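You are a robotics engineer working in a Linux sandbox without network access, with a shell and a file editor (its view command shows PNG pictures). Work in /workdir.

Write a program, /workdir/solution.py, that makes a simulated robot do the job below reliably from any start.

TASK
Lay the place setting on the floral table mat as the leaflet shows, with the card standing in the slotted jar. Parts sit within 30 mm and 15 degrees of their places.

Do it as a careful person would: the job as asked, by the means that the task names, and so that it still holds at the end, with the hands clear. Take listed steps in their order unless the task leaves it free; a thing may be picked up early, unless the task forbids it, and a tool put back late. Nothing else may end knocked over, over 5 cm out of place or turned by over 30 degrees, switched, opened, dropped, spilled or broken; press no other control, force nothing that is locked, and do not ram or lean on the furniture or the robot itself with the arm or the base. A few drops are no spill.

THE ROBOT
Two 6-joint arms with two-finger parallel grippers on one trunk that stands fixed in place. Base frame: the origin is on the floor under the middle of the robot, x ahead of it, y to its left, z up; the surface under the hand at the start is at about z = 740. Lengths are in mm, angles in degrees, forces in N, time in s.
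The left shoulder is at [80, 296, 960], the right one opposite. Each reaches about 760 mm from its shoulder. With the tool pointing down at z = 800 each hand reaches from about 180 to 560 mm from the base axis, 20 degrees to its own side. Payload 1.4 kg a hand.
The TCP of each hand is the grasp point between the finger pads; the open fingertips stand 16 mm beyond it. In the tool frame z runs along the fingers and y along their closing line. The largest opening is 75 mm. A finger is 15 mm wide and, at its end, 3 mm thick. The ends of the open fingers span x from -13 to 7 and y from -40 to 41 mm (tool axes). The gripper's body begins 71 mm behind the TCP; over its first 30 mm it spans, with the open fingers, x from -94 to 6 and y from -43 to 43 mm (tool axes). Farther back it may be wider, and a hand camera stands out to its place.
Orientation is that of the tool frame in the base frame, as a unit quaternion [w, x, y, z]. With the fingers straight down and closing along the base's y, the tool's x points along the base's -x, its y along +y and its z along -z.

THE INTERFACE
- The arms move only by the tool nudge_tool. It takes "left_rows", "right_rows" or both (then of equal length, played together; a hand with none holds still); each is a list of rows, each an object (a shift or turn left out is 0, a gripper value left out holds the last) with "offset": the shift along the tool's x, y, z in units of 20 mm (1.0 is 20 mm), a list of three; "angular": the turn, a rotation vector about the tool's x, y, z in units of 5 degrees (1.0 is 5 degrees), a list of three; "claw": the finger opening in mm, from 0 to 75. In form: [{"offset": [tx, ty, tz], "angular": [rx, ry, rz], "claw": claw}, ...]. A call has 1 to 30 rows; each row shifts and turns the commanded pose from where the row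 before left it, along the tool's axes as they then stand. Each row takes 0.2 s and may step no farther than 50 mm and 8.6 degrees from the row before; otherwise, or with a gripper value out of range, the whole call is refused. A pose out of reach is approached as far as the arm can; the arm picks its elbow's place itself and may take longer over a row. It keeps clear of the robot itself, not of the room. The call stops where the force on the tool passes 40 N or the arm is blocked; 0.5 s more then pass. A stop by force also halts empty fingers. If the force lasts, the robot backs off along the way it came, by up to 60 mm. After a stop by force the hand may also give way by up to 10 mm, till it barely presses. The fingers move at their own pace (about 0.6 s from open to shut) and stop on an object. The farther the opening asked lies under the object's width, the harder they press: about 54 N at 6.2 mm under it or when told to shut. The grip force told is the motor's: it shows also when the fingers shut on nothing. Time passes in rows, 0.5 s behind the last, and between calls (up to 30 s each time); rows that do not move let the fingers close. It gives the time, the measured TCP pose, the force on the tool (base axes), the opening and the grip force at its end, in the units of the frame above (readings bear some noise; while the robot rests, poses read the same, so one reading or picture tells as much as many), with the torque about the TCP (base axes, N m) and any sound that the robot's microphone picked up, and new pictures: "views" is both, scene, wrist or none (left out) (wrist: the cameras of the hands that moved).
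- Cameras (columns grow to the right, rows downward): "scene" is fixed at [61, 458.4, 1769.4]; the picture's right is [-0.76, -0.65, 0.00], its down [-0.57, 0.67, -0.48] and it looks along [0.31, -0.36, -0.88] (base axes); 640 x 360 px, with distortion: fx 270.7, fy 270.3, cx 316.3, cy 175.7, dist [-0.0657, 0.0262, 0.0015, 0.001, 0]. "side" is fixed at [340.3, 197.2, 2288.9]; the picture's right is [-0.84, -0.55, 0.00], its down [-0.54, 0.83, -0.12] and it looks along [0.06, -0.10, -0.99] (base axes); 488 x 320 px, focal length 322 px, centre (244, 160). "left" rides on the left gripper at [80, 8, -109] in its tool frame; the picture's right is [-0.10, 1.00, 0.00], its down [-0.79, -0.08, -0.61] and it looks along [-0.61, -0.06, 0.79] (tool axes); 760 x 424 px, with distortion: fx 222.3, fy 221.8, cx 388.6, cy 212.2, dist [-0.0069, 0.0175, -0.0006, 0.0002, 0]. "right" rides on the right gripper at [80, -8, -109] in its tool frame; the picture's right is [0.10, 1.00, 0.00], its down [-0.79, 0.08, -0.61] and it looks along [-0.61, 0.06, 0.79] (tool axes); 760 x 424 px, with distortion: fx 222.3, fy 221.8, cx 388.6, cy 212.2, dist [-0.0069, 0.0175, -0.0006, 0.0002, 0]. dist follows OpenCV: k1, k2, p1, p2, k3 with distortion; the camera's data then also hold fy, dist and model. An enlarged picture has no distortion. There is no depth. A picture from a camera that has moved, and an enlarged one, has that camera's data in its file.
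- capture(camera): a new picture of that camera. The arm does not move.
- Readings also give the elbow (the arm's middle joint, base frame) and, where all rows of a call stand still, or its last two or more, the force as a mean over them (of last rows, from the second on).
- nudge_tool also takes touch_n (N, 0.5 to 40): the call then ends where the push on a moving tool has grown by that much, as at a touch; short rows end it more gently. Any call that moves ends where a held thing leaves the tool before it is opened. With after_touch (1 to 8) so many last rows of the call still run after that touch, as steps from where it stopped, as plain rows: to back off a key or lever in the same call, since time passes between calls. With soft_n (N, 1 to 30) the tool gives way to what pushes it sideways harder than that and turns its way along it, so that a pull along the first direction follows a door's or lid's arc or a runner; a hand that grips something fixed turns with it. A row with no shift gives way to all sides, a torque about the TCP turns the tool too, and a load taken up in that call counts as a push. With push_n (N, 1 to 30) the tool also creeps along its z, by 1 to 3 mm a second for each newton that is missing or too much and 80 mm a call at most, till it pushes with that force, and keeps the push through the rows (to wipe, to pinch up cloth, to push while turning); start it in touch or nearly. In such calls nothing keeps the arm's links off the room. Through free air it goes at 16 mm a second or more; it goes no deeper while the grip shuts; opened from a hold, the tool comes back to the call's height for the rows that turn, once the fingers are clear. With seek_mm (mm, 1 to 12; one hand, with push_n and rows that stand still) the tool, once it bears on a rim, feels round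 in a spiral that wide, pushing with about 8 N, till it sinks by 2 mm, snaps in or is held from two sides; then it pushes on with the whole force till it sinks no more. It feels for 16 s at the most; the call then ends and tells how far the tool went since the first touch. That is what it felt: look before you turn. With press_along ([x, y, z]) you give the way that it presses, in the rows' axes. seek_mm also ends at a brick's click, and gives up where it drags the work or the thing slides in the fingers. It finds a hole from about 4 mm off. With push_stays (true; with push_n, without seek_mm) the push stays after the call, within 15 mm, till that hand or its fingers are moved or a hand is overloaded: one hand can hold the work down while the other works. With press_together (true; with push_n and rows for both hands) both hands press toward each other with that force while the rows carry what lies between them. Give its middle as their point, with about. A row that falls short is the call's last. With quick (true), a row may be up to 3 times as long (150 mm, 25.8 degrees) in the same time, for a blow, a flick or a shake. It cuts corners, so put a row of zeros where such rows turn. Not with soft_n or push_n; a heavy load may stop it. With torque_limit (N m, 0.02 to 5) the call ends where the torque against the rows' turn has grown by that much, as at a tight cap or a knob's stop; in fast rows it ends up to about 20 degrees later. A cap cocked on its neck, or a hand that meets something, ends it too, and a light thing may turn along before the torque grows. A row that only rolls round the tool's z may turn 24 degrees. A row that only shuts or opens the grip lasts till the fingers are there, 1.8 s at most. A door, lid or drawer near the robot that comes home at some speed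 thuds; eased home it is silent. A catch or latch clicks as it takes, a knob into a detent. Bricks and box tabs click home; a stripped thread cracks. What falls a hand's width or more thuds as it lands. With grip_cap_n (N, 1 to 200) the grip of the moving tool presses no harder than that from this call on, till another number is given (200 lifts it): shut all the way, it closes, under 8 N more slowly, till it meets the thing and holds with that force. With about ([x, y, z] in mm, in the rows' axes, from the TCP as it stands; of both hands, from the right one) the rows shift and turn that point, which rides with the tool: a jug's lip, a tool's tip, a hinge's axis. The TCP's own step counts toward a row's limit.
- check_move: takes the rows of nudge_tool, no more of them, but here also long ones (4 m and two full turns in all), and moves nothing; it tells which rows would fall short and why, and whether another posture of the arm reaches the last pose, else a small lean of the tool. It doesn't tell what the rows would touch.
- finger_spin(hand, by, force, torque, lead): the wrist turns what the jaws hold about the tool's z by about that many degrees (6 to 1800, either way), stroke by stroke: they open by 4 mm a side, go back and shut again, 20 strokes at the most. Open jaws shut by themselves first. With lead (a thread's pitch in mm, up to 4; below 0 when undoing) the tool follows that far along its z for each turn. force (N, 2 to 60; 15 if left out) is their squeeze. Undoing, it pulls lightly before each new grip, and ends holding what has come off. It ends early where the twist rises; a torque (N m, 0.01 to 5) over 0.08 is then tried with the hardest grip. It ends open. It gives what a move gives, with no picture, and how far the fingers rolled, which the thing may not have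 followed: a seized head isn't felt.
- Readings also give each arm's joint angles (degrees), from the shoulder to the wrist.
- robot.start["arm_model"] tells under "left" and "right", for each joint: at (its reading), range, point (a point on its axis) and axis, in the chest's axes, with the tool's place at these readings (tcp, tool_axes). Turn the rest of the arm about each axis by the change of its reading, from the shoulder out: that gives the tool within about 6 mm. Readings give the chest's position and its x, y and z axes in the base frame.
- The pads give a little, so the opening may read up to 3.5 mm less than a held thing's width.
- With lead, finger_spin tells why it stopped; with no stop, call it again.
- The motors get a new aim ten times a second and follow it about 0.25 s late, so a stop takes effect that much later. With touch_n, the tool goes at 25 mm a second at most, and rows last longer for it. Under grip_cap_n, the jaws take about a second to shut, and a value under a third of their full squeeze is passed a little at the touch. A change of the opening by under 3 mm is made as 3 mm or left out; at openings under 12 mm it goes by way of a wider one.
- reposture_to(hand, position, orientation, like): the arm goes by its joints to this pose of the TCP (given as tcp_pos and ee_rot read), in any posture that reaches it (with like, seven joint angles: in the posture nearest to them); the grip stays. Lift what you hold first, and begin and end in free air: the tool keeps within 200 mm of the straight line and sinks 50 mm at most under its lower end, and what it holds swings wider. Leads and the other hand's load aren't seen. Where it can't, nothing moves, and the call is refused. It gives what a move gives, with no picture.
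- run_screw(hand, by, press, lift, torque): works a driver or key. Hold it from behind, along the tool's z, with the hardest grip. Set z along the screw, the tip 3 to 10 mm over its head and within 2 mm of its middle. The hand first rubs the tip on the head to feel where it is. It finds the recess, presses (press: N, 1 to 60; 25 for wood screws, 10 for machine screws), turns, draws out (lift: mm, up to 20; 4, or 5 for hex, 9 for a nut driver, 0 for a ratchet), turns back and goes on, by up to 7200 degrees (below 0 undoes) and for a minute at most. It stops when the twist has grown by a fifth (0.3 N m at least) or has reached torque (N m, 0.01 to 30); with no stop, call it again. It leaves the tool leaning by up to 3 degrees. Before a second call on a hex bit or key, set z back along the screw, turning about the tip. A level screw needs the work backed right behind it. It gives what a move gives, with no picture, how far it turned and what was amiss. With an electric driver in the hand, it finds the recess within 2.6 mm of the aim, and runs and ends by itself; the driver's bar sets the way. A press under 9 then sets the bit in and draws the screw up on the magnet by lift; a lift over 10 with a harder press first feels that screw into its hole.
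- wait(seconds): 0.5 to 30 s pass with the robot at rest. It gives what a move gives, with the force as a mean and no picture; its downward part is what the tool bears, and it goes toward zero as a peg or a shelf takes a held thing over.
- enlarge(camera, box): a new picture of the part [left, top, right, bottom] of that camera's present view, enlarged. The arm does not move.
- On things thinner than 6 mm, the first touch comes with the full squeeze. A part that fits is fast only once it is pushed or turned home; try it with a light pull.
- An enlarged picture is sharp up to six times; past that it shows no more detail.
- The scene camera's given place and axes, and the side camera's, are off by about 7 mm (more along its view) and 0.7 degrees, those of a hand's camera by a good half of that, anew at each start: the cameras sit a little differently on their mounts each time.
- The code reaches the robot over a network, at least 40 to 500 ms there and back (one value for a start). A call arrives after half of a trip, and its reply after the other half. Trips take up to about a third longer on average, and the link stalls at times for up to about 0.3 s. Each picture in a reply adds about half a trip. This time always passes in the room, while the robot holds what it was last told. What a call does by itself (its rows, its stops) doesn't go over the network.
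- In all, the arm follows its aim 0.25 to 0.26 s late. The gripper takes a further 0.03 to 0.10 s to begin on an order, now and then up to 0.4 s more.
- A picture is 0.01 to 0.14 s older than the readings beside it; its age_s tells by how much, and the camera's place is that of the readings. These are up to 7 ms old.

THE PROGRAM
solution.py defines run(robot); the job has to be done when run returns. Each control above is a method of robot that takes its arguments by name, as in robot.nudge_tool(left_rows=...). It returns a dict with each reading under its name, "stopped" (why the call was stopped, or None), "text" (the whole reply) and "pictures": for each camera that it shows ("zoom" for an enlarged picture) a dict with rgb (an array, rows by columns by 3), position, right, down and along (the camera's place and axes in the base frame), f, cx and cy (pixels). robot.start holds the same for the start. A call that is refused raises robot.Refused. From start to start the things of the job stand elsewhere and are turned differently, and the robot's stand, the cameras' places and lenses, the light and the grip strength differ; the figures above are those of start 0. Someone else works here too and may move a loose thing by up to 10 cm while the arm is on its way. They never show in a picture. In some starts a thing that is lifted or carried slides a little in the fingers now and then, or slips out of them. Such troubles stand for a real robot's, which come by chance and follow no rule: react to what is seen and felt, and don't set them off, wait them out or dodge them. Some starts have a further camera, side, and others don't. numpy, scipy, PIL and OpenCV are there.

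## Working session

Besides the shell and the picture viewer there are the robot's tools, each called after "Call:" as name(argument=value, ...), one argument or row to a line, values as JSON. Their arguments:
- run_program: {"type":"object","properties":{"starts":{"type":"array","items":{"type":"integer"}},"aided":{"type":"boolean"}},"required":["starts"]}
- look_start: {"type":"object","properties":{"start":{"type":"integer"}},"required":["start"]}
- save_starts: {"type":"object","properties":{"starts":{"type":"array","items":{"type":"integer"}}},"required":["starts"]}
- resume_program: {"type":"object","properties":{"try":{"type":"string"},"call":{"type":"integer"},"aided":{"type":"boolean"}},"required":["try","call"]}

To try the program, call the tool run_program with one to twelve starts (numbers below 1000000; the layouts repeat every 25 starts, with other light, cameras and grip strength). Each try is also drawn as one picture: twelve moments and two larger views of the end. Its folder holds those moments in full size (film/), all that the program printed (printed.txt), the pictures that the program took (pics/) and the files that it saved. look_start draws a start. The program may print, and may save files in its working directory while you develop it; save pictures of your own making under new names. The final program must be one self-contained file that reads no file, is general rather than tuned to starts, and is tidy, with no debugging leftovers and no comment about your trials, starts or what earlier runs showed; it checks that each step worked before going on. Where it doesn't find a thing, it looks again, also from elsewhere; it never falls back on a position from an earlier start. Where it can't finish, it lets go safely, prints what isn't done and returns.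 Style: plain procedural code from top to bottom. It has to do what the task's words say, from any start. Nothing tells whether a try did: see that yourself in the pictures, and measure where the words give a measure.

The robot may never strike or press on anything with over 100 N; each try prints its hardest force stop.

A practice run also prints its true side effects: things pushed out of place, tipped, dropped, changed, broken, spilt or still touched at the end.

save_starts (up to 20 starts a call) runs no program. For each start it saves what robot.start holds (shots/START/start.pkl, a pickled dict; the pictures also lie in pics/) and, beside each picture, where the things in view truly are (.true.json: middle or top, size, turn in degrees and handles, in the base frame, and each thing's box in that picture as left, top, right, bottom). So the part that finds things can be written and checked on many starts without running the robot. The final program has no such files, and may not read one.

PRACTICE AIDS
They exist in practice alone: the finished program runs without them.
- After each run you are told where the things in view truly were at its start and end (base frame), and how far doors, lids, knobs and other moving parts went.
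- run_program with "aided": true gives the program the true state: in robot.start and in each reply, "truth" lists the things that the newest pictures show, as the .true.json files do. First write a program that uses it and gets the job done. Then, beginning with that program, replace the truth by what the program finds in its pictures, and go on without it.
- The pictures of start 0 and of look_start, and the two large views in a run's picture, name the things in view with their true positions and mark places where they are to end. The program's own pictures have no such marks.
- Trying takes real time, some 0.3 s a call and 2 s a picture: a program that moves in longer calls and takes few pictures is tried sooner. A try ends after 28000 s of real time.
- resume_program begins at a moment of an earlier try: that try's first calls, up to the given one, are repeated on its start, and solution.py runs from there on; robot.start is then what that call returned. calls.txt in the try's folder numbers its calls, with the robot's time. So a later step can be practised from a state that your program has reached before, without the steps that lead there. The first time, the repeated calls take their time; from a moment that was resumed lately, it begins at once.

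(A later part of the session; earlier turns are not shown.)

```bash
cd /workdir && ls runs | tail -8 && wc -l src/*.py && grep -v '^#' runs/018_start0/log.txt | cut -c1-220 | tail -120
```

```text
017_start6
017_start7
017_start8
017_start9
018_start0
018_start17
018_start23
018_start5
  201 src/10_base.py
  131 src/20_room.py
  183 src/30_motion.py
  216 src/40_camera.py
   66 src/45_look.py
  218 src/50_see.py
   90 src/55_find.py
  191 src/60_plan.py
  121 src/70_handle.py
   22 src/85_start.py
   38 src/90_task.py
 1477 total
gauge [ 2.7 -1.1  0.   0.   0.  -0.1]
search @25 leaflet v10 0.72 seen1.0 [623 -46 740  -4] err[1 0 0] yaw0 next[0.57] (4s)
search @25 big plate v10 0.80 seen1.0 [300 396 770   0] err[-1  1  0] next[] (1s)
search @25 small plate v10 0.48 seen1.0 [ 331 -395  770    0] err[ 1 -1  0] next[0.2] (2s)
search @25 bowl v10 0.78 seen1.0 [ 605 -421  740    0] err[2 1 0] next[] (1s)
search @25 glass v10 0.64 seen1.0 [ 587 -569  740    0] err[-1 -1  0] next[] (1s)
search @25 rest v10 0.74 seen1.0 [536 415 740   8] err[0 0 0] yaw-0 next[0.54] (2s)
search @25 jar v10 0.66 seen1.0 [515 239 740   5] err[-2  1  0] yaw0 next[] (2s)
search @25 card v10 0.56 seen1.0 [585 246 747   1] err[ 2 -1  0] yaw-1 next[0.3] (3s)
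search @25 spoon v10 0.60 seen1.0 [704 286 743  59] err[-1  1  4] yaw-1 next[0.41] (6s)
search @29 spoon v2 0.83 seen1.0 [703 285 743  60] err[-2  1  4] yaw0 next[0.3] (3s)
search @29 fork v10 0.53 seen1.0 [509 415 755 -82] err[ 0  1 -3] yaw0 next[0.46] (5s)
search @33 fork v2 0.68 seen1.0 [508 414 756 -82] err[-2  0 -1] yaw-0 next[0.33] (3s)
search @37 big plate v2 0.92 seen1.0 [299 395 770   0] err[-2  1  0] next[] (1s)
plan_move @37 big plate   r c  23 last q[ 52  74  67 -25 -45  74]->[ -3  61  92  56 -65 -28] mis0 at[  21. -122.   15.] out12 (1s)
glance @41 big plate 0.92 seen0.8 moved[ 1. -1.] [300 394 770   0] err[-1  0  0] (0s)
take @47 big plate True width 3.8 (0s)
glance @48 big plate none (0s)
search @56 big plate v2 0.91 seen1.0 [347 -50 745   0] err[1 1 0] next[] (0s)
lay @56 big plate DONE off [-2.  2.  0.  0.] (5s)
search @60 small plate v2 0.66 seen1.0 [ 332 -396  770    0] err[ 2 -1  0] next[] (0s)
plan_move @60 small plate l c   4 last q[-59  69  75 -29  19 -84]->[-19  46 124 -20  57 -37] mis0 at[-16.  92.  14.] out0 (2s)
glance @64 small plate 0.71 seen1.0 moved[-3.  4.] [ 329 -392  770    0] err[-1  3  0] (0s)
take @68 small plate True width 3.6 (0s)
glance @71 small plate 0.26 seen0.5 moved[-2.  4.] [344 -46 778 -10] err[ 0  5 -1] tilt3 (0s)
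search @79 small plate v2 0.53 seen1.0 [343 -46 749 -10] err[-1  1  0] next[] (1s)
lay @79 small plate DONE off [ -5.   5.   0. -10.] (7s)
search @84 bowl v2 0.81 seen1.0 [ 604 -423  740    0] err[ 1 -1  0] next[] (1s)
plan_move @84 bowl        r c   3 last q[-21  48  81  35  -6  72]->[ 23  25 118  29 -15  37] mis0 at[-62.   0.  58.] out0 (7s)
glance @86 bowl 0.89 seen0.8 moved[1. 3.] [ 606 -420  740    0] err[3 2 0] (0s)
take @91 bowl True width 6.7 (0s)
glance @93 bowl 0.62 seen0.7 moved[2. 4.] [352 -48 778  80] err[-3  7 -1] tilt4 (0s)
search @101 bowl v2 0.50 seen1.0 [353 -54 753   0] err[0 0 0] next[] (1s)
lay @101 bowl DONE off [ 5. -3.  0.  0.] (13s)
search @106 spoon v2 0.81 seen1.0 [703 285 743  60] err[-2  1  3] yaw0 next[0.39] (3s)
plan_move @106 spoon       l c  38 via [ 398. -252.   -0.] q[ -4  70  53  23 -19 -67]->[-61  68  53  23 -16 -65] mis0 at[-19.   6.  20.] out0 (19s)
glance @109 spoon 0.82 seen0.8 moved[5. 2.] [708 287 740  59] err[2 3 0] yaw-1 (0s)
take @113 spoon True width 10.6 (0s)
carry @116 FAILED (3s)
search @126 spoon v2 0.82 seen1.0 [714 283 741  58] err[-1 -1  2] yaw-1 next[0.33] (3s)
plan_move @126 spoon       l c  59 via [399. 148.  -0.] q[ -3  75  39  35  -8 -65]->[-15  24 139 -10  16 -25] mis0 at[-40.   6.  20.] out0 (15s)
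glance @132 spoon 0.82 seen0.9 moved[2. 3.] [716 286 740  58] err[1 2 0] yaw-1 (0s)
take @137 spoon False width 30.1 (0s)
search @141 spoon v2 0.79 seen1.0 [740 273 741  61] err[0 2 2] yaw0 next[0.32] (3s)
search @145 spoon v2 0.78 seen1.0 [740 271 736  62] err[ 0  0 -3] yaw1 next[0.3] (3s)
plan_move @145 spoon       l c 107 via [649. 398.  90.] q[ -6  75  46  15 -21 -56]->[  0  66  61  29 -43 -92] mis15 at[-23.   6.  20.] out0 (11s)
glance @146 spoon none (0s)
take @150 spoon False width 30.1 (0s)
search @154 spoon v2 0.75 seen1.0 [761 261 741  55] err[0 2 1] yaw1 next[0.21] (4s)
plan_move @154 spoon       l c 123 via [649. 398.  90.] q[ -5  84  29  22 -16 -50]->[  0  66  61  29 -43 -92] mis15 at[-23.   6.  20.] out0 (10s)
glance @159 spoon none (0s)
take @163 spoon False width 30.1 (0s)
search @167 spoon v2 0.75 seen1.0 [776 250 743  51] err[0 1 4] yaw0 next[0.2] (4s)
plan_move @167 spoon       l c 172 via [399. 398.  90.] q[ -4  85  27  21  -1 -36]->[ -6  28 141  -7 -45 -99] mis30 at[-47.   6.  20.] out0 (9s)
glance @172 spoon none (0s)
take @176 spoon False width 30.1 (0s)
search @180 spoon v2 0.77 seen1.0 [785 240 743  52] err[-1  0  4] yaw1 next[0.37] (3s)
plan_move @180 spoon NONE (9s)
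UNFINISHED the arms find no way to move the spoon
search @184 fork v2 0.68 seen1.0 [508 415 758 -82] err[-1  1  1] yaw-0 next[0.42] (4s)
plan_move @184 fork        l c  19 last q[10 54 75 52 -1 90]->[-30  34 116  31   0 -32] mis0 at[-10.   0.  16.] out0 (3s)
glance @187 fork 0.72 seen1.0 moved[-0. -1.] [508 414 754 -82] err[-2  0 -3] yaw-0 (0s)
take @191 fork True width 11.5 (0s)
glance @193 fork 0.73 seen0.5 moved[ 4. -1.] [324 127 770  -1] err[ 5 -1 -6] yaw-1 (0s)
search @201 fork v2 0.62 seen1.0 [319 128 745   0] err[-1  1  1] yaw0 next[0.47] (3s)
lay @201 fork DONE off [-2. -0.  0.  0.] (14s)
search @206 glass v2 0.62 seen1.0 [ 590 -569  740    0] err[ 2 -1  0] next[] (0s)
plan_move @206 glass       r c   8 last q[-31  58  61  26 -19 -22]->[  2  31 108  18 -33 -48] mis0 at[ 0.  0. 78.] out0 (4s)
glance @208 glass none (0s)
take @212 glass True width 58.5 (0s)
glance @217 glass none (0s)
search @225 glass v2 0.55 seen1.0 [ 485 -224  745    0] err[-2  0  0] next[] (1s)
lay @225 glass DONE off [-3. -2.  0.  0.] (9s)
search @230 jar v2 0.85 seen1.0 [514 238 740   5] err[-2  0  0] yaw0 next[] (1s)
plan_move @230 jar         l c   2 last q[-8 54 75 41 -1 -5]->[-23  55  72  44  -2 -14] mis0 at[ 0.  0. 25.] out0 (3s)
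glance @232 jar 0.77 seen1.0 moved[0. 2.] [515 240 740   6] err[-1  2  0] yaw1 (0s)
take @236 jar True width 44.8 (0s)
glance @239 jar 0.63 seen0.8 moved[-1.  1.] [487 118 769   0] err[-1  0 -1] yaw1 (0s)
search @247 jar v2 0.65 seen1.0 [487 117 745  -2] err[-2  0  0] yaw-0 next[] (1s)
lay @247 jar DONE off [-2. -1.  0. -1.] (9s)
search @251 card v2 0.51 seen1.0 [583 247 747   2] err[0 0 0] yaw0 next[] (1s)
plan_move @251 card        l c  28 last q[  4  75  37  70  30 -89]->[ -12   47   86   42   30 -103] mis0 at[ -0. -28.  52.] out0 (1s)
```

```bash
cd /workdir && cat src/10_base.py src/20_room.py src/30_motion.py
```

```text
"""Lay the place setting on the floral mat in the order and at the places that the leaflet shows.

Lengths are in mm and angles in degrees. Poses are 4 x 4 matrices in the base frame, alone or stacked.
A thing's frame has its origin at the middle of its underside, with z up and x along its heading.
"""
from types import SimpleNamespace

import cv2
import numpy as np
from numpy.linalg import inv, norm
from scipy.ndimage import map_coordinates
from scipy.optimize import least_squares, minimize
from scipy.spatial.transform import Rotation

HANDS = ("left", "right")
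TABLE = 740.0
MAT_TOP = TABLE + 5
MAT_HALF = np.array([175.0, 230.0])
MAT_LINE = np.array([166.6, 221.0])

# The leaflet's steps: place of each part on the mat (away from the diner, to the left, up).
PLACES = {
    "big plate": (-20, 0, 0),
    "small plate": (-20, 0, 4),
    "bowl": (-20, 0, 8),
    "spoon": (-50, -180, 0),
    "fork": (-48, 180, 0),
    "glass": (120, -170, 0),
    "jar": (120, 170, 0),
    "card": (120, 170, 30),
}
PLATES = ("big plate", "small plate")
CUTLERY = ("spoon", "fork")
MASS = {"big plate": 0.62, "small plate": 0.35, "bowl": 0.25, "fork": 0.03, "spoon": 0.03, "glass": 0.2, "jar": 0.08,
        "card": 0.0}

S = SimpleNamespace()


class Unfinished(Exception):
    """A step could not be done."""


# ---------------------------------------------------------------- poses

def turn(axis, degrees):
    angle = np.radians(np.asarray(degrees, float))
    pose = np.zeros(angle.shape + (4, 4))
    i, j = (axis + 1) % 3, (axis + 2) % 3
    pose[..., axis, axis] = pose[..., 3, 3] = 1
    pose[..., i, i] = pose[..., j, j] = np.cos(angle)
    pose[..., j, i], pose[..., i, j] = np.sin(angle), -np.sin(angle)
    return pose


def shift(x, y, z):
    offset = np.stack(np.broadcast_arrays(x, y, z), -1)
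    pose = np.tile(np.eye(4), offset.shape[:-1] + (1, 1))
    pose[..., :3, 3] = offset
    return pose


def standing(x, y, z, yaw=0.0):
    return shift(x, y, z) @ turn(2, yaw)


def from_vector(vector):
    """The pose of a shift followed by a rotation vector."""
    pose = shift(*vector[:3])
    pose[:3, :3] = Rotation.from_rotvec(vector[3:6], degrees=True).as_matrix()
    return pose


def to_vector(pose):
    return np.r_[pose[:3, 3], Rotation.from_matrix(pose[:3, :3]).as_rotvec(degrees=True)]


def apply(pose, points):
    return np.asarray(points, float) @ np.swapaxes(pose[..., :3, :3], -1, -2) + pose[..., None, :3, 3]


def yaw_of(pose):
    return np.degrees(np.arctan2(pose[1, 0], pose[0, 0]))


def wrap(angle, period=360):
    return (angle + period / 2) % period - period / 2


def apart(a, b):
    """The level distance between two poses."""
    return norm(a[..., :2, 3] - b[..., :2, 3], axis=-1)


def grid(*axes):
    return np.stack(np.meshgrid(*axes, indexing="ij"), -1).reshape(-1, len(axes)).astype(float)


def ring(radius, z=0.0, count=36):
    angle = np.linspace(0, 2 * np.pi, count, endpoint=False)
    return np.c_[radius * np.cos(angle), radius * np.sin(angle), np.full(count, z)]


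def between(a, b, step):
    """Poses on the straight way from a to b, at most step mm and step / 5 degrees apart."""
    rotation = to_vector(inv(a) @ b)[3:]
    count = int(np.ceil(max(norm(b[:3, 3] - a[:3, 3]) / step, 5 * norm(rotation) / step, 1)))
    return np.array([shift(*(t * (b - a)[:3, 3])) @ a @ from_vector(np.r_[0, 0, 0, t * rotation])
                     for t in np.linspace(0, 1, count + 1)[1:]])


# ---------------------------------------------------------------- arm model

SIDE = {"left": 1, "right": -1}
LINKS = ((2, (20, 0, 0)), (1, (0, 0, 264)), (1, (-60, 0, 245)), (1, (0, 0, 74)), (0, (0, 0, 0)), (2, (44, 0, 166.3)))
JOINT_LOW = np.array([-125, -45, 27, -85, -85, -115])
JOINT_HIGH = np.array([125, 112, 152, 85, 85, 115])
ARM_WEIGHTS = ((1, 1.2, (0, 0, -132)), (2, 1.0, (30, 0, -122)), (3, 0.8, (0, 0, -18)), (5, 0.8, (-35, 0, -100)))
SERVO_GIVE = np.degrees(1 / np.array([80, 80, 80, 10, 10, 10]))
SERVO_FRICTION = np.array([0.12, 0.38, 0.15, 0.25, 0.2, 0.18])

# What the motors do not tell: joint offsets, pose of the arm's foot, pose of the camera on the hand, sag.
ERROR_MEAN = np.r_[np.zeros(10), -1.1, np.zeros(7), 0.04, 0.04, 0.2, 0.6]
ERROR_SPREAD = np.r_[0.6, 0.6, 0.6, 3, 2.5, 3, 12, 5, 3, 0.3, 0.4, 0.2, 3, 3, 4, 0.3, 0.3, 0.1, 0.02, 0.04, 0.2, 0.4]
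BACKLASH = np.array([0, 0.01, 0.01, 0.15, 0.08, 0.08])


def foot(hand, error=None):
    pose = shift(60, 300 * SIDE[hand], 960)
    return pose if error is None else pose @ from_vector(error[6:12])


def chain(joints):
    """The frame at the end of each link, from the arm's foot."""
    frames = [np.eye(4)]
    for index, (axis, length) in enumerate(LINKS):
        frames.append(frames[-1] @ turn(axis, joints[..., index]) @ shift(*length))
    return frames[1:]


def solve_joints(tool):
    """Joint angles for a tool pose given from the arm's foot. Out of reach the elbow comes out straight."""
    wrist = tool[..., :3, 3] - 44 * tool[..., :3, 0] - 166.3 * tool[..., :3, 2]
    swing = np.degrees(np.arctan2(wrist[..., 1], wrist[..., 0]))
    local = turn(2, -swing) @ tool
    pitch = np.arctan2(local[..., 0, 2], local[..., 2, 2]) % (2 * np.pi)
    out = np.hypot(wrist[..., 0], wrist[..., 1]) - 20 - 74 * np.sin(pitch)
    up = wrist[..., 2] - 74 * np.cos(pitch)
    upper, fore = 264, np.hypot(60, 245)
    bend = np.arccos(np.clip((out ** 2 + up ** 2 - upper ** 2 - fore ** 2) / (2 * upper * fore), -1, 1))
    shoulder = np.arctan2(out, up) - np.arctan2(fore * np.sin(bend), upper + fore * np.cos(bend))
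    elbow = bend + np.arctan2(60, 245)
    lean = -np.arcsin(np.clip(local[..., 1, 2], -1, 1))
    roll = np.arctan2(local[..., 1, 0], local[..., 1, 1])
    return np.degrees(np.stack([np.radians(swing), shoulder, elbow, pitch - shoulder - elbow, lean, roll], -1))


def weight_torque(frames, weights):
    """The torque on each joint from weights, each given as the link that bears it, its mass and its centre."""
    torque = np.zeros(frames[-1].shape[:-2] + (6,))
    for link, mass, centre in weights:
        for index in range(1, link + 1):
            lever = (frames[link] @ np.r_[centre, 1])[..., :3] - frames[index - 1][..., :3, 3]
            axis = frames[index][..., :3, LINKS[index][0]]
            torque[..., index] += 9.81e-3 * mass * (axis[..., 1] * lever[..., 0] - axis[..., 0] * lever[..., 1])
    return torque


def load_weights(hand):
    if S.load is None or S.load.hand != hand:
        return ()
    return ((5, MASS[S.load.name], S.load.pose[:3, 3]),)


def joint_error(hand, joints, error):
    """True minus read joint angles: offset, sag under the weight of arm and load, and play."""
    torque = weight_torque(chain(joints), ARM_WEIGHTS + load_weights(hand))
    return error[:6] + np.r_[0, error[18:22], 0.2] * torque + BACKLASH * np.tanh(torque / 0.05)


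def true_tool(hand, joints, error=None):
    """Where the tool really is at these read joint angles."""
    error = S.error[hand] if error is None else error
    return foot(hand, error) @ chain(joints + joint_error(hand, joints, error))[-1]


def true_camera(hand, joints, error=None):
    error = S.error[hand] if error is None else error
    return true_tool(hand, joints, error) @ from_vector(error[12:18]) @ S.mount[hand]


def joints_for(hand, tool):
    """The read joint angles at which the tool really has this pose."""
    joints = solve_joints(inv(foot(hand, S.error[hand])) @ tool)
    return joints - joint_error(hand, joints, S.error[hand])


def joint_margin(joints):
    return np.minimum(joints - JOINT_LOW, JOINT_HIGH - joints).min(-1)


# ---------------------------------------------------------------- shapes and clearance

PLATFORM_FRONT = 165.0
# Round things: a profile of (radius, height) and its half thickness.
PROFILES = {
    "big plate": (((0, 2), (88, 2), (133, 18)), 2),
    "small plate": (((0, 2), (68, 2), (103, 18)), 2),
    "big riser": (((0, 15), (52, 15)), 15),
    "small riser": (((0, 15), (42, 15)), 15),
    "bowl": (((0, 3), (26, 3), (47, 24), (58, 46), (64, 65)), 2.5),
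    "glass": (((0, 2), (29, 2), (29, 50), (29, 98)), 2),
    "jar": (((0, 20), (0, 22)), 23),
}
# Other things: boxes from their low to their high corner.
BOXES = {
    "fork": (((-97, -6.5, 0), (30, 6.5, 13)), ((30, -13, 0), (98, 13, 10))),
    "spoon": (((-96, -6.5, 0), (32, 6.5, 13)), ((32, -20, 0), (97, 20, 12))),
    "card": (((-1, -40, 0), (1, 40, 55)),),
    "block": (((-20, -50, 0), (20, 50, 20)),),
    "rest": (((-50, -85, 0), (50, 85, 8)), ((-50, -85, 0), (50, -60, 18)), ((-50, 60, 0), (50, 85, 18))),
    "mat": (((-175, -230, -5), (175, 230, 0)),),
    "table": (((-220, -625, -40), (480, 625, 0)),),
    "trunk": (((-110, -436, 798), (PLATFORM_FRONT, 436, 862)), ((-110, -100, 0), (110, 100, 800))),
    "walls": (((-900, 640, -900), (900, 999, 900)), ((495, -999, -900), (999, 999, 900))),
    "unseen": (((-400, -700, 0), (500, 700, 110)), ((205, -320, 0), (500, 320, 280))),
    "leaflet": (((0, -210, 0), (300, 210, 265)),),
}
SUPPORTS = ("table", "mat")
# What a part may stand on or in, and how far above that thing's underside.
STANDS = {"big plate": {"big riser": 30}, "small plate": {"small riser": 30, "big plate": 4}, "bowl": {"small plate": 4},
          "card": {"block": 7, "jar": 30}}
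LEAFLET_LEAN = 27.0
FAR = 40.0


def bounds(name):
    """The low and the high corner of a thing, in its own frame."""
    if name in PROFILES:
        (radius, height), thickness = PROFILES[name][0][-1], PROFILES[name][1]
        return np.array([-radius - thickness, -radius - thickness, 0]), np.array([radius, radius, height]) + thickness
    return np.min(BOXES[name], axis=(0, 1)), np.max(BOXES[name], axis=(0, 1))


def distance_to(name, local):
    """Distance to a thing from points in its own frame; negative inside."""
    if name in PROFILES:
        profile, thickness = PROFILES[name]
        radius, height = np.hypot(local[..., 0], local[..., 1]), local[..., 2]
        nearest = np.inf
        for (r0, z0), (r1, z1) in zip(profile, profile[1:]):
            t = np.clip(((radius - r0) * (r1 - r0) + (height - z0) * (z1 - z0)) / ((r1 - r0) ** 2 + (z1 - z0) ** 2), 0, 1)
            nearest = np.minimum(nearest, np.hypot(radius - r0 - t * (r1 - r0), height - z0 - t * (z1 - z0)))
        return nearest - thickness
    beyond = [np.maximum(np.array(low) - local, local - np.array(high)) for low, high in BOXES[name]]
    if name == "leaflet":
        beyond[0][..., 0] = -local @ turn(1, LEAFLET_LEAN)[:3, 0]
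    return np.min([norm(np.maximum(b, 0), axis=-1) + np.minimum(b.max(-1), 0) for b in beyond], axis=0)


def surface_points(name):
    """Points that outline a thing, in its own frame."""
    if name == "jar":
        return np.vstack([ring(15, 0, 8), ring(23, 21, 12), ring(15, 43, 8)])
    if name in PROFILES:
        profile, thickness = PROFILES[name]
        return np.vstack([ring(r + thickness, max(z - thickness, 0), 8 + int(r / 4)) for r, z in profile[1:]])
    return np.vstack([grid(*[np.linspace(a, b, 2 + int((b - a) / 25)) for a, b in zip(low, high)])
                      for low, high in BOXES[name]])


def finger_points(opening, side):
    outline = np.array([(7, 16), (-4, 16), (7, 6), (-12, 6), (7, -5), (-21, -5), (7, -17), (-29, -17), (7, -30),
                        (-40, -30), (7, -43), (-25, -43), (-58, -43), (7, -57), (-25, -57), (-60, -57), (-94, -52)])
    inner = np.full(len(outline), opening / 2)
    return np.vstack([np.c_[outline[:, 0], side * y, outline[:, 1]] for y in (inner, inner + 3 + 0.3 * (16 - outline[:, 1]))])


def hand_balls(opening):
    """The hand as balls (x, y, z, radius) in the tool frame; away from the fingertips they include a margin."""
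    fingers = np.vstack([finger_points(opening, side) for side in (-1, 1)])
    rail = grid((-91, -60, -28, 3), (-42, -14, 14, 42), (-68, -84))
    rest = [(-44, 0, -110, 34), (-44, 0, -140, 34), (-44, 0, -170, 36), (-82, 0, -98, 16),
            (10, 0, -124, 14), (35, 0, -124, 14), (60, 0, -124, 14), (86, 0, -116, 18)]
    return np.vstack([np.c_[fingers, np.clip(-fingers[:, 2] / 30, 0, 2)], np.c_[rail, np.full(len(rail), 5)], rest])


def arm_balls(hand, joints, opening):
    """Centres and radii of balls round the hand, what it holds, the wrist and the forearm."""
    error = S.error[hand]
    frames = [foot(hand, error) @ frame for frame in chain(joints + joint_error(hand, joints, error))]
    balls = hand_balls(opening)
    if S.load and S.load.hand == hand:
        points = apply(S.load.pose, surface_points(S.load.name))
        balls = np.vstack([balls, np.c_[points, np.zeros(len(points))]])
    elbow, wrist = frames[1][..., None, :3, 3], frames[2][..., None, :3, 3]
    forearm = elbow + np.array([0, 0.3, 0.55, 0.8, 1])[:, None] * (wrist - elbow)
    centres = [apply(frames[5], balls[:, :3]), apply(frames[3], [(-58, 0, 0), (35, 0, -35)]), forearm]
    return np.concatenate(centres, -2), np.r_[balls[:, 3], 50, 34, 55, 50, 45, 45, 48]


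def room_distance(points, names, radii=0.0):
    """Distance from balls to the named things, up to FAR."""
    radii = np.broadcast_to(radii, points.shape[:-1])
    nearest = np.full(points.shape[:-1], FAR)
    for name in names:
        low, high = bounds(name)
        local = (points - S.things[name][:3, 3]) @ S.things[name][:3, :3]
        near = (np.abs(local - (low + high) / 2) - (high - low) / 2).max(-1) < FAR + radii
        nearest[near] = np.minimum(nearest[near], distance_to(name, local[near]) - radii[near])
    return nearest


def all_but(*names):
    return [name for name in S.things if name not in names]


def ground(point):
    """The height of the mat or the table under a point."""
    return MAT_TOP if (np.abs(apply(inv(S.things["mat"]), [point])[0, :2]) < MAT_HALF).all() else TABLE


def clearance(hand, joints, opening, names):
    """How far the arm stays from the named things and from the other arm."""
    centres, radii = arm_balls(hand, joints, opening)
    other = HANDS[hand == "left"]
    others, sizes = arm_balls(other, parked(other), 0)
    big, large = radii > 20, sizes > 20
    gaps = norm(centres[..., big, None, :] - others[large], axis=-1) - radii[big, None] - sizes[large]
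    return np.minimum(room_distance(centres, names, radii).min(-1), gaps.min((-1, -2), initial=np.inf) - 40)


# ---------------------------------------------------------------- moving

def parked(hand):
    return np.array([25.0 * SIDE[hand], -12, 108, 72, 0, 0])


def read_joints(hand):
    """The joint angles that belong to the last read tool pose."""
    w, x, y, z = S.reading[hand + "_ee_rot"]
    tool = shift(*S.reading[hand + "_tcp_pos"])
    tool[:3, :3] = Rotation.from_quat([x, y, z, w]).as_matrix()
    return solve_joints(inv(foot(hand)) @ tool)


def tool_now(hand):
    return true_tool(hand, read_joints(hand))


def opening_now(hand):
    return max(S.reading[hand + "_opening"], 0.0)


def sag(hand, joints):
    """By how much the load pulls the joints from their command."""
    return SERVO_GIVE * weight_torque(chain(joints), load_weights(hand))


def regain(hand):
    """After a stop, make the command known again by ordering the pose that holds the hand where it is."""
    for each in HANDS:
        S.aim[each] = S.command[each] = read_joints(each)
    command = S.aim[hand] - sag(hand, S.aim[hand])
    pose = foot(hand) @ chain(command)[-1]
    try:
        S.reading = S.robot.reposture_to(hand=hand, position=pose[:3, 3].tolist(), like=list(S.reading[hand + "_joint angles"]),
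                                         orientation=np.roll(Rotation.from_matrix(pose[:3, :3]).as_quat(), 1).tolist())
        S.command[hand] = command
    except S.robot.Refused:
        pass


def send(hand, rows, **options):
    """Play rows on one hand. False if the arm was stopped."""
    for first in range(0, len(rows), 30):
        S.reading = S.robot.nudge_tool(**{hand + "_rows": rows[first:first + 30]}, **options)
        if S.reading["stopped"]:
            regain(hand)
            return False
    return True


def follow(hand, joints, opening=None, trim=0.0, **options):
    """Go through these joint angles. The command makes up for the load and for friction, and ends with the trim."""
    joints = np.vstack([S.aim[hand], joints])
    slack = [S.slack[hand]]
    for step in np.diff(joints, axis=0):
        slack.append(np.clip(slack[-1] + 2 * step, -SERVO_FRICTION, SERVO_FRICTION))
    commands = joints - sag(hand, joints) + slack
    commands += np.linspace(S.command[hand] - commands[0], np.zeros(6) + trim, len(joints))
    corners = chain(commands)[-1]
    poses = np.concatenate([corners[:1]] + [between(a, b, 42) for a, b in zip(corners, corners[1:])])
    steps = [to_vector(step) for step in inv(poses[:-1]) @ poses[1:]]
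    rows = [{"offset": (step[:3] / 20).tolist(), "angular": (step[3:] / 5).tolist()} for step in steps]
    if opening is not None:
        rows[0]["claw"] = float(opening)
    S.aim[hand], S.command[hand], S.slack[hand], S.trim[hand] = joints[-1], commands[-1], slack[-1], trim
    return send(hand, rows, **options)


def stay(hand, rows, trim=0.0):
    return follow(hand, np.tile(S.aim[hand], (rows, 1)), trim=trim)


def aim_miss(hand):
    """Where the aim lies from the tool: shift and turn in the tool's axes."""
    return to_vector(inv(tool_now(hand)) @ true_tool(hand, S.aim[hand]))


def settle(hand, tolerance=1.5, tries=4):
    """Take up what the soft joints leave between the aim and the tool."""
    for _ in range(tries):
        miss = aim_miss(hand)
        if norm(miss[:3]) < tolerance and norm(miss[3:]) < 0.8:
            break
        behind = S.aim[hand] - read_joints(hand)
        S.slack[hand] = np.clip(S.slack[hand] + behind, -SERVO_FRICTION, SERVO_FRICTION)
        if not stay(hand, 2, np.clip(S.trim[hand] + 0.7 * behind, -4, 4)):
            return False
    return True


def glide(hand, tool, step=10, **options):
    """Move the tool straight to a true pose."""
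    return follow(hand, joints_for(hand, between(true_tool(hand, S.aim[hand]), tool, step)), **options)


def set_fingers(hand, opening, **options):
    send(hand, [{"claw": float(opening)}], **options)
    return opening_now(hand)


def joint_line(a, b):
    return np.linspace(a, b, 2 + int(np.abs(b - a).max() / 1.5))


def paced(path):
    """Joint angles along a path in steps that fit one row; slower, and gentle at the ends, with a load."""
    poses = chain(path)[-1]
    steps = np.array([to_vector(step) for step in inv(poses[:-1]) @ poses[1:]])
    rows = np.r_[0, np.cumsum(np.maximum(norm(steps[:, :3], axis=1) / 38, norm(steps[:, 3:], axis=1) / 7.6))]
    share = np.linspace(0, 1, int(rows[-1] * (2.2 if S.load else 1)) + 2)[1:]
    share = (1 - np.cos(np.pi * share)) / 2 if S.load else share
    return np.stack([np.interp(share * rows[-1], rows, joint) for joint in path.T], -1)


def raised(hand, joints, height):
    """Joint angles with the tool higher up and, where that is out of reach, nearer."""
    tool = true_tool(hand, joints)
    inward = foot(hand)[:2, 3] - tool[:2, 3]
    for back in (0, 30, 70):
        higher = joints_for(hand, shift(*(back * inward / norm(inward)), height) @ tool)
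        if joint_margin(higher) > 0:
            return higher
    return np.clip(higher, JOINT_LOW, JOINT_HIGH)


def routes(hand, start, goal):
    """Ways between two postures, each as a list of paths: first those that keep a load level, lower before higher."""
    if S.load:
        first, last = true_tool(hand, np.array([start, goal])) @ S.load.pose
        for up, down, out in ((0, 0, 0), (25, 25, 0), (0, 0, 50), (25, 25, 50), (60, 0, 0), (0, 60, 0), (60, 60, 0),
                              (60, 60, 50), (110, 110, 0)):
            a, b = shift(0, 0, up) @ first, shift(0, 0, down) @ last
            across = np.concatenate([a[None], between(a, b, 12)])
            across[:, 0, 3] += out * np.sin(np.linspace(0, np.pi, len(across)))
            pieces = [np.concatenate([first[None], between(first, a, 12)]), across, np.concatenate([b[None], between(b, last, 12)])]
            paths = [joints_for(hand, piece @ inv(S.load.pose)) for piece in pieces if norm(piece[0] - piece[-1]) > 0]
            if paths and joint_margin(np.vstack(paths)).min() > -1:
                yield paths
    yield [joint_line(start, goal)]
    middle = np.array([(start[0] + goal[0]) / 2, 5, 90, 65, 0, 0])
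    heights = ((0, 25), (25, 0), (25, 25), (0, 60), (60, 0), (60, 60), (0, 120), (120, 0), (120, 120))
    for up, down, via in [(*pair, []) for pair in heights] + [(height, height, [middle]) for height in (0, 50, 120) if not S.load]:
        corners = [start, raised(hand, start, up), *via, raised(hand, goal, down), goal]
        yield [joint_line(a, b) for a, b in zip(corners, corners[1:])]


def find_way(hand, start, goal, opening):
    """The first clear way between two postures, in steps of one row, or None."""
    ends = clearance(hand, np.array([start, goal]), opening, S.things)
    for paths in routes(hand, start, goal):
        checked = np.vstack(paths)
        places = chain(checked)[-1][:, :3, 3]
        needed = np.min([end - 1 + 0.15 * norm(places - places[index], axis=1) for end, index in zip(ends, (0, -1))], axis=0)
        if (clearance(hand, checked, opening, S.things) >= np.minimum(needed, 14 if S.load else 18)).all():
            return np.vstack([paced(path) for path in paths])
    return None


def travel(hand, goal, opening=None):
    """Take the hand to these joint angles, with the other hand out of the way."""
    other = HANDS[hand == "left"]
    if S.working == other:
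        park(other)
    S.working = hand
    way = find_way(hand, S.aim[hand], goal, max(opening_now(hand), opening or 0))
    if way is None or not follow(hand, way, opening):
        return False
    if norm(aim_miss(hand)[:3]) > 15:
        regain(hand)
        return follow(hand, paced(joint_line(S.aim[hand], goal))) and norm(aim_miss(hand)[:3]) < 15
    return True


def park(hand):
    S.working = None
    for _ in range(3):
        if np.abs(S.aim[hand] - parked(hand)).max() < 1 or travel(hand, parked(hand)):
            break
        follow(hand, paced(joint_line(S.aim[hand], raised(hand, S.aim[hand], 40))))
    S.working = None
```

```bash
cd /workdir && cat src/40_camera.py src/45_look.py
```

```text
# ---------------------------------------------------------------- cameras

def given_pose(picture):
    pose = shift(*picture["position"])
    pose[:3, :3] = Rotation.from_matrix(np.c_[picture["right"], picture["down"], picture["along"]]).as_matrix()
    return pose


def to_pixels(lens, local):
    """Pixel coordinates of points given in the camera's frame."""
    depth = np.maximum(local[..., 2], 1.0)
    x, y = np.clip(local[..., 0] / depth, -3, 3), np.clip(local[..., 1] / depth, -3, 3)
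    k1, k2, p1, p2, k3 = lens.get("dist", np.zeros(5))
    r2 = x * x + y * y
    gain = 1 + r2 * (k1 + r2 * (k2 + r2 * k3))
    u = x * gain + 2 * p1 * x * y + p2 * (r2 + 2 * x * x)
    v = y * gain + 2 * p2 * x * y + p1 * (r2 + 2 * y * y)
    return np.stack([lens["cx"] + lens["f"] * u, lens["cy"] + lens.get("fy", lens["f"]) * v], -1)


def project(view, points):
    return to_pixels(view.lens, (points - view.pose[:3, 3]) @ view.pose[:3, :3])


def free_mask(hand, lens, opening):
    """Which pixels the hand's own fingers and body leave free."""
    mask = np.ones(lens["rgb"].shape[:2], np.uint8)
    mount = inv(from_vector(S.error[hand][12:18]) @ S.mount[hand])
    fingers = [finger_points(opening, side) for side in (-1, 1)]
    parts = [finger[finger[:, 0] > -45] for finger in fingers] + [finger[finger[:, 2] < -35] for finger in fingers]
    for part in parts + [grid((-94, 8), (-46, 46), (-62, -87)), grid((-73, -15), (-29, 29), (-87, -125))]:
        padded = (part[:, None] + grid(*[(-1.5, 1.5)] * 3)).reshape(-1, 3)
        cv2.fillConvexPoly(mask, cv2.convexHull(to_pixels(lens, apply(mount, padded)).astype(np.int32)), 0)
    return mask


def in_mask(mask, pixels):
    u, v = np.rint(pixels[..., 0]).astype(int), np.rint(pixels[..., 1]).astype(int)
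    inside = (u > 1) & (v > 1) & (u < mask.shape[1] - 2) & (v < mask.shape[0] - 2)
    return inside & (mask[np.where(inside, v, 0), np.where(inside, u, 0)] > 0)


def take_view(hand, points=None):
    """A picture from the hand's camera, enlarged round the points if there are any."""
    if points is None:
        lens = S.robot.capture(camera=hand)["pictures"][hand]
    else:
        size = np.array(S.lens[hand]["rgb"].shape[1::-1])
        pixels = np.clip(to_pixels(S.lens[hand], apply(inv(true_camera(hand, read_joints(hand))), points)), 0, size)
        half = size * np.clip((np.ptp(pixels, axis=0) / size).max(), 1 / 6, 1) / 2
        centre = np.clip((pixels.min(0) + pixels.max(0)) / 2, half, size - half)
        box = np.r_[centre - half, centre + half].round().astype(int).tolist()
        lens = S.robot.enlarge(camera=hand, box=box)["pictures"]["zoom"]
    joints = solve_joints(inv(foot(hand)) @ given_pose(lens) @ inv(S.mount[hand]))
    return SimpleNamespace(hand=hand, lens=lens, rgb=lens["rgb"].astype(np.float32), joints=joints,
                           pose=true_camera(hand, joints), free=free_mask(hand, lens, opening_now(hand)))


def sample(image, pixels):
    """Values of an image at pixel coordinates of shape (rows, columns, 2)."""
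    return cv2.remap(image, pixels.astype(np.float32), None, cv2.INTER_LINEAR, borderMode=cv2.BORDER_REPLICATE)


def posture_library(hand):
    """A spread of postures from which to pick the ones to look from."""
    random = np.random.default_rng(0)
    joints = random.uniform([-85, -25, 30, 0, -60, -112], [85, 75, 135, 0, 60, 112], (60000, 6))
    joints[:, 3] = random.uniform(105, 195, len(joints)) - joints[:, 1] - joints[:, 2]
    joints = joints[joint_margin(joints) > 0]
    tool = (foot(hand) @ chain(joints)[-1])[:, :3, 3]
    return joints[(tool[:, 2] > TABLE + 70) & (tool[:, 0] > 170) & (tool[:, 1] * SIDE[hand] > -200)]


def in_sight(hand, cameras, points):
    """For each camera pose, which of the points are in its picture and not behind the hand."""
    pixels = to_pixels(S.lens[hand], apply(inv(cameras), points))
    mask = cv2.erode(free_mask(hand, S.lens[hand], opening_now(hand)), np.ones((15, 15)), borderValue=0)
    mask[:, :70] = mask[:, -70:] = 0
    return in_mask(mask, pixels)


def go_to_cheapest(hand, cost, margin=20):
    """Travel to the cheapest posture of the library that is clear and can be reached."""
    order = np.argsort(cost)[:300]
    postures = S.library[hand][order[np.isfinite(cost[order])]]
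    for joints in postures[clearance(hand, postures, opening_now(hand), S.things) > margin][:4]:
        if travel(hand, joints):
            return True
    return False


# ---------------------------------------------------------------- calibration on the mat

def mat_border(half):
    """Points along a rectangle in the mat's frame, and their outward normals."""
    points, normals = [], []
    for axis in (0, 1):
        for sign in (-1, 1):
            for t in np.linspace(-0.94, 0.94, 24):
                points.append(np.r_[np.roll([sign, t], axis) * half, 0])
                normals.append(np.r_[np.roll([sign, 0], axis), 0])
    return np.array(points), np.array(normals, float)


def paleness(view):
    """High on white and blue, low on wood and on dark things."""
    return np.log(view.rgb[..., 2] + 30)


def locate_mat(view):
    """Coarse search for the mat together with the wrist's offsets, by the mat's pale edge."""
    step = 5.0
    xs, ys = np.arange(60, 760, step), np.arange(-520, 520, step)
    floor = grid(xs, ys, [MAT_TOP]).reshape(len(xs), len(ys), 3)
    kernel = np.zeros(2 * (MAT_HALF / step).astype(int) + 9, np.float32)
    kernel[:], kernel[4:-4, 4:-4], kernel[8:-8, 8:-8] = -1, 1, 0
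    pale = cv2.GaussianBlur(paleness(view), (0, 0), 1.5)
    level = np.percentile(pale[view.free > 0], 90) - 0.35
    best = -np.inf
    for offsets in grid(*[(-6, -3, 0, 3, 6)] * 3):
        error = S.error[view.hand] + np.r_[0, 0, 0, offsets, np.zeros(16)]
        view.pose = true_camera(view.hand, view.joints, error)
        pixels = project(view, floor)
        top = np.clip(sample(pale, pixels) - level, -0.15, 0.15) * in_mask(view.free, pixels)
        score = cv2.filter2D(top.astype(np.float32), -1, kernel, borderType=cv2.BORDER_CONSTANT)
        if score.max() > best:
            best, found = score.max(), (error, floor.reshape(-1, 3)[score.argmax()])
    return found


def find_mat_line(view, mat, window):
    """Rays through the mat's blue border line, and the border points and normals that they belong to."""
    points, normals = mat_border(MAT_LINE)
    steps = np.arange(-window - 15, window + 15.1, 0.25)
    pixels = project(view, apply(mat, points[:, None] + normals[:, None] * steps[:, None]))
    red, pale = sample(np.log(view.rgb[..., 0] + 30), pixels), sample(paleness(view), pixels)
    line = np.minimum(red[:, 40:-80], red[:, 80:-40]) - red[:, 60:-60]
    line = np.minimum(line, 0.5) * (pale[:, 36:-84] - pale[:, 120:] > 0.15) * in_mask(view.free, pixels[:, 120:])
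    line *= in_mask(view.free, pixels[:, 36:-84])
    near = np.abs(np.arange(line.shape[1]) - line.argmax(1)[:, None]) <= 14
    weight = np.clip(line - line.max(1, keepdims=True) / 2, 0, None) * near
    found = np.flatnonzero(line.max(1) > 0.06)
    offsets = (weight[found] @ steps[60:-60]) / weight[found].sum(1)
    rays = apply(inv(view.pose) @ mat, points[found] + normals[found] * offsets[:, None])
    return rays / norm(rays, axis=1, keepdims=True), points[found], normals[found]


def line_misses(camera, mat, rays, points, normals):
    """By how much each ray passes the border line, in mm at a standard range."""
    local = inv(mat) @ camera
    planes = np.cross(points - local[:3, 3], normals[:, [1, 0, 2]] * (1, -1, 0))
    return 300 * ((rays @ local[:3, :3].T) * planes).sum(1) / norm(planes, axis=1)


def fit_arms(views, softness):
    """Fit the errors of the arms that took the views, and the mat's pose, to the border line."""
    hands = sorted({view.hand for view in views})

    def residuals(x):
        mat = standing(x[0], x[1], MAT_TOP, x[2])
        parts = [x[2:3] / 3]
        for hand, error in zip(hands, np.split(x[3:], len(hands))):
            own = [view for view in views if view.hand == hand]
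            cameras = true_camera(hand, np.array([view.joints for view in own]), error)
            miss = np.concatenate([line_misses(camera, mat, *view.line) for view, camera in zip(own, cameras)])
            parts += [(error - ERROR_MEAN) / ERROR_SPREAD, 0.4 * miss / (1 + (miss / softness) ** 2) ** 0.35]
        return np.concatenate(parts)

    mat = S.things["mat"]
    start = np.concatenate([mat[:2, 3], [yaw_of(mat)]] + [S.error[hand] for hand in hands])
    x = least_squares(residuals, start, x_scale=np.r_[10, 10, 1, np.tile(ERROR_SPREAD, len(hands))], max_nfev=6).x
    S.error.update(zip(hands, np.split(x[3:], len(hands))))
    S.things["mat"] = standing(x[0], x[1], MAT_TOP, x[2])
    for view in views:
        view.pose = true_camera(view.hand, view.joints)


def add_calibration_view(view, views):
    """Refit with one more view. False, with nothing changed, if the border line was not found in it."""
    before = dict(S.error), S.things["mat"]
    if not views:
        S.error[view.hand], centre = locate_mat(view)
        S.things["mat"] = shift(*centre)
    view.pose = true_camera(view.hand, view.joints)
    for window, softness in ((22, 6), (6, 2)):
        view.line = find_mat_line(view, S.things["mat"], window)
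        fit_arms(views + [view], softness)
    if (np.abs(line_misses(view.pose, S.things["mat"], *view.line)) < 2.5).sum() < 35:
        S.error, S.things["mat"] = before
        return False
    views.append(view)
    return True


def calibrate(hand):
    """Look at the mat from postures that differ as much as they can, and fit the arm's errors. Returns the views."""
    used, views = [], []
    postures = S.library[hand]
    while len(views) < 8:
        if len(used) >= 14:
            raise Unfinished(f"the {hand} camera does not find the mat")
        if len(views) < 3:
            cameras = true_camera(hand, postures)
            border = apply(S.things["mat"], mat_border(MAT_HALF * (1.05 if views else 1.25))[0][::4])
            share = in_sight(hand, cameras, border).mean(-1)
            steepness = (cameras[:, 2, 3] - MAT_TOP) / norm(cameras[:, :3, 3] - S.things["mat"][:3, 3], axis=1)
        novelty = np.min([norm((postures - old) * [1.5, 1, 1, 1.2, 1.2, 0.6], axis=1) for old in used] or [0], axis=0)
        cost = -250 * np.minimum(share, 0.8 if views else 1) - 100 * np.minimum(steepness, 0.85 if views else 1)
        cost -= np.minimum(novelty, 30 + 25 * len(views))
        if not go_to_cheapest(hand, cost):
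            raise Unfinished(f"the {hand} arm cannot get a view of the mat")
        used.append(S.aim[hand])
        add_calibration_view(take_view(hand), views)
    return views


# ---------------------------------------------------------------- looking

def sight(hand, cameras, points):
    """How well each camera pose shows each point: from 0 where it does not to 1 from steep above and close by."""
    rays = cameras[:, None, :3, 3] - points
    distance = norm(rays, axis=-1)
    steepness = np.clip(rays[..., 2] / distance / 0.85, 0, 1)
    return in_sight(hand, cameras, points) * steepness ** 2 * np.minimum(300 / distance, 1) * np.minimum(distance / 190, 1)


def hidden(eyes, points, names):
    """Which points the named things hide from each eye."""
    rays = eyes[..., None, :] - points
    rays /= norm(rays, axis=-1, keepdims=True)
    steps = np.r_[6:70:7, 70:330:20]
    return room_distance(points[:, None] + rays[..., None, :] * steps[:, None], names).min(-1) < 2


def sweep(hand, points, count):
    """Wide views from high up that between them show the points well."""
    cameras = true_camera(hand, S.library[hand])
    lowest = np.minimum(cameras[:, 2, 3] - 30, true_tool(hand, S.library[hand])[:, 2, 3])
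    high = np.flatnonzero(lowest > TABLE + 135)
    chosen = S.random.choice(high, len(high) // 3, replace=False)
    quality = sight(hand, cameras[chosen], points) ** 2
    need, views = np.ones(len(points)), []
    for _ in range(count):
        cost = np.full(len(cameras), np.inf)
        cost[chosen] = -quality @ need
        for view in views:
            cost[chosen] *= np.minimum(norm(cameras[chosen, :3, 3] - view.pose[:3, 3], axis=1) / 120, 1)
        if go_to_cheapest(hand, cost):
            views.append(take_view(hand))
            need *= 1 - 0.8 * sight(hand, views[-1].pose[None], points)[0] ** 2
    return views


def outline(name, pose, margin):
    """The corners of the box round a thing, widened by the margin."""
    low, high = bounds(name)
    return apply(pose, grid(*zip(low - (margin, margin, 0), high + (margin, margin, 0))))


def look_at(hand, name, earlier):
    """An enlarged view of a thing, from another side than the earlier views; None if the arm finds no place for it."""
    postures = S.library[hand]
    cameras = true_camera(hand, postures)
    points = apply(S.things[name], surface_points(name))
    points = points[::1 + len(points) // 16]
    centre = points.mean(0)
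    cost = 150 * (1 - sight(hand, cameras, points).mean(-1)) + norm(postures - S.aim[hand], axis=1) / 15
    rays = cameras[:, :3, 3] - centre
    for view in earlier:
        old = view.pose[:3, 3] - centre
        cost += 2 * np.maximum(32 - np.degrees(np.arccos(np.clip(rays @ old / norm(rays, axis=1) / norm(old), -1, 1))), 0)
    best = np.argsort(cost)[:300]
    blocked = hidden(cameras[best, :3, 3], points, screens(name)).mean(-1)
    cost[best] += 100 * blocked - 100
    return take_view(hand, outline(name, S.things[name], 25)) if go_to_cheapest(hand, cost) else None


def table_points(hand):
    """Points over the half of the table that is on this hand's side."""
    return apply(S.things["table"], grid(np.arange(-170, 451, 77), SIDE[hand] * np.arange(100, 601, 83), [20]))
```

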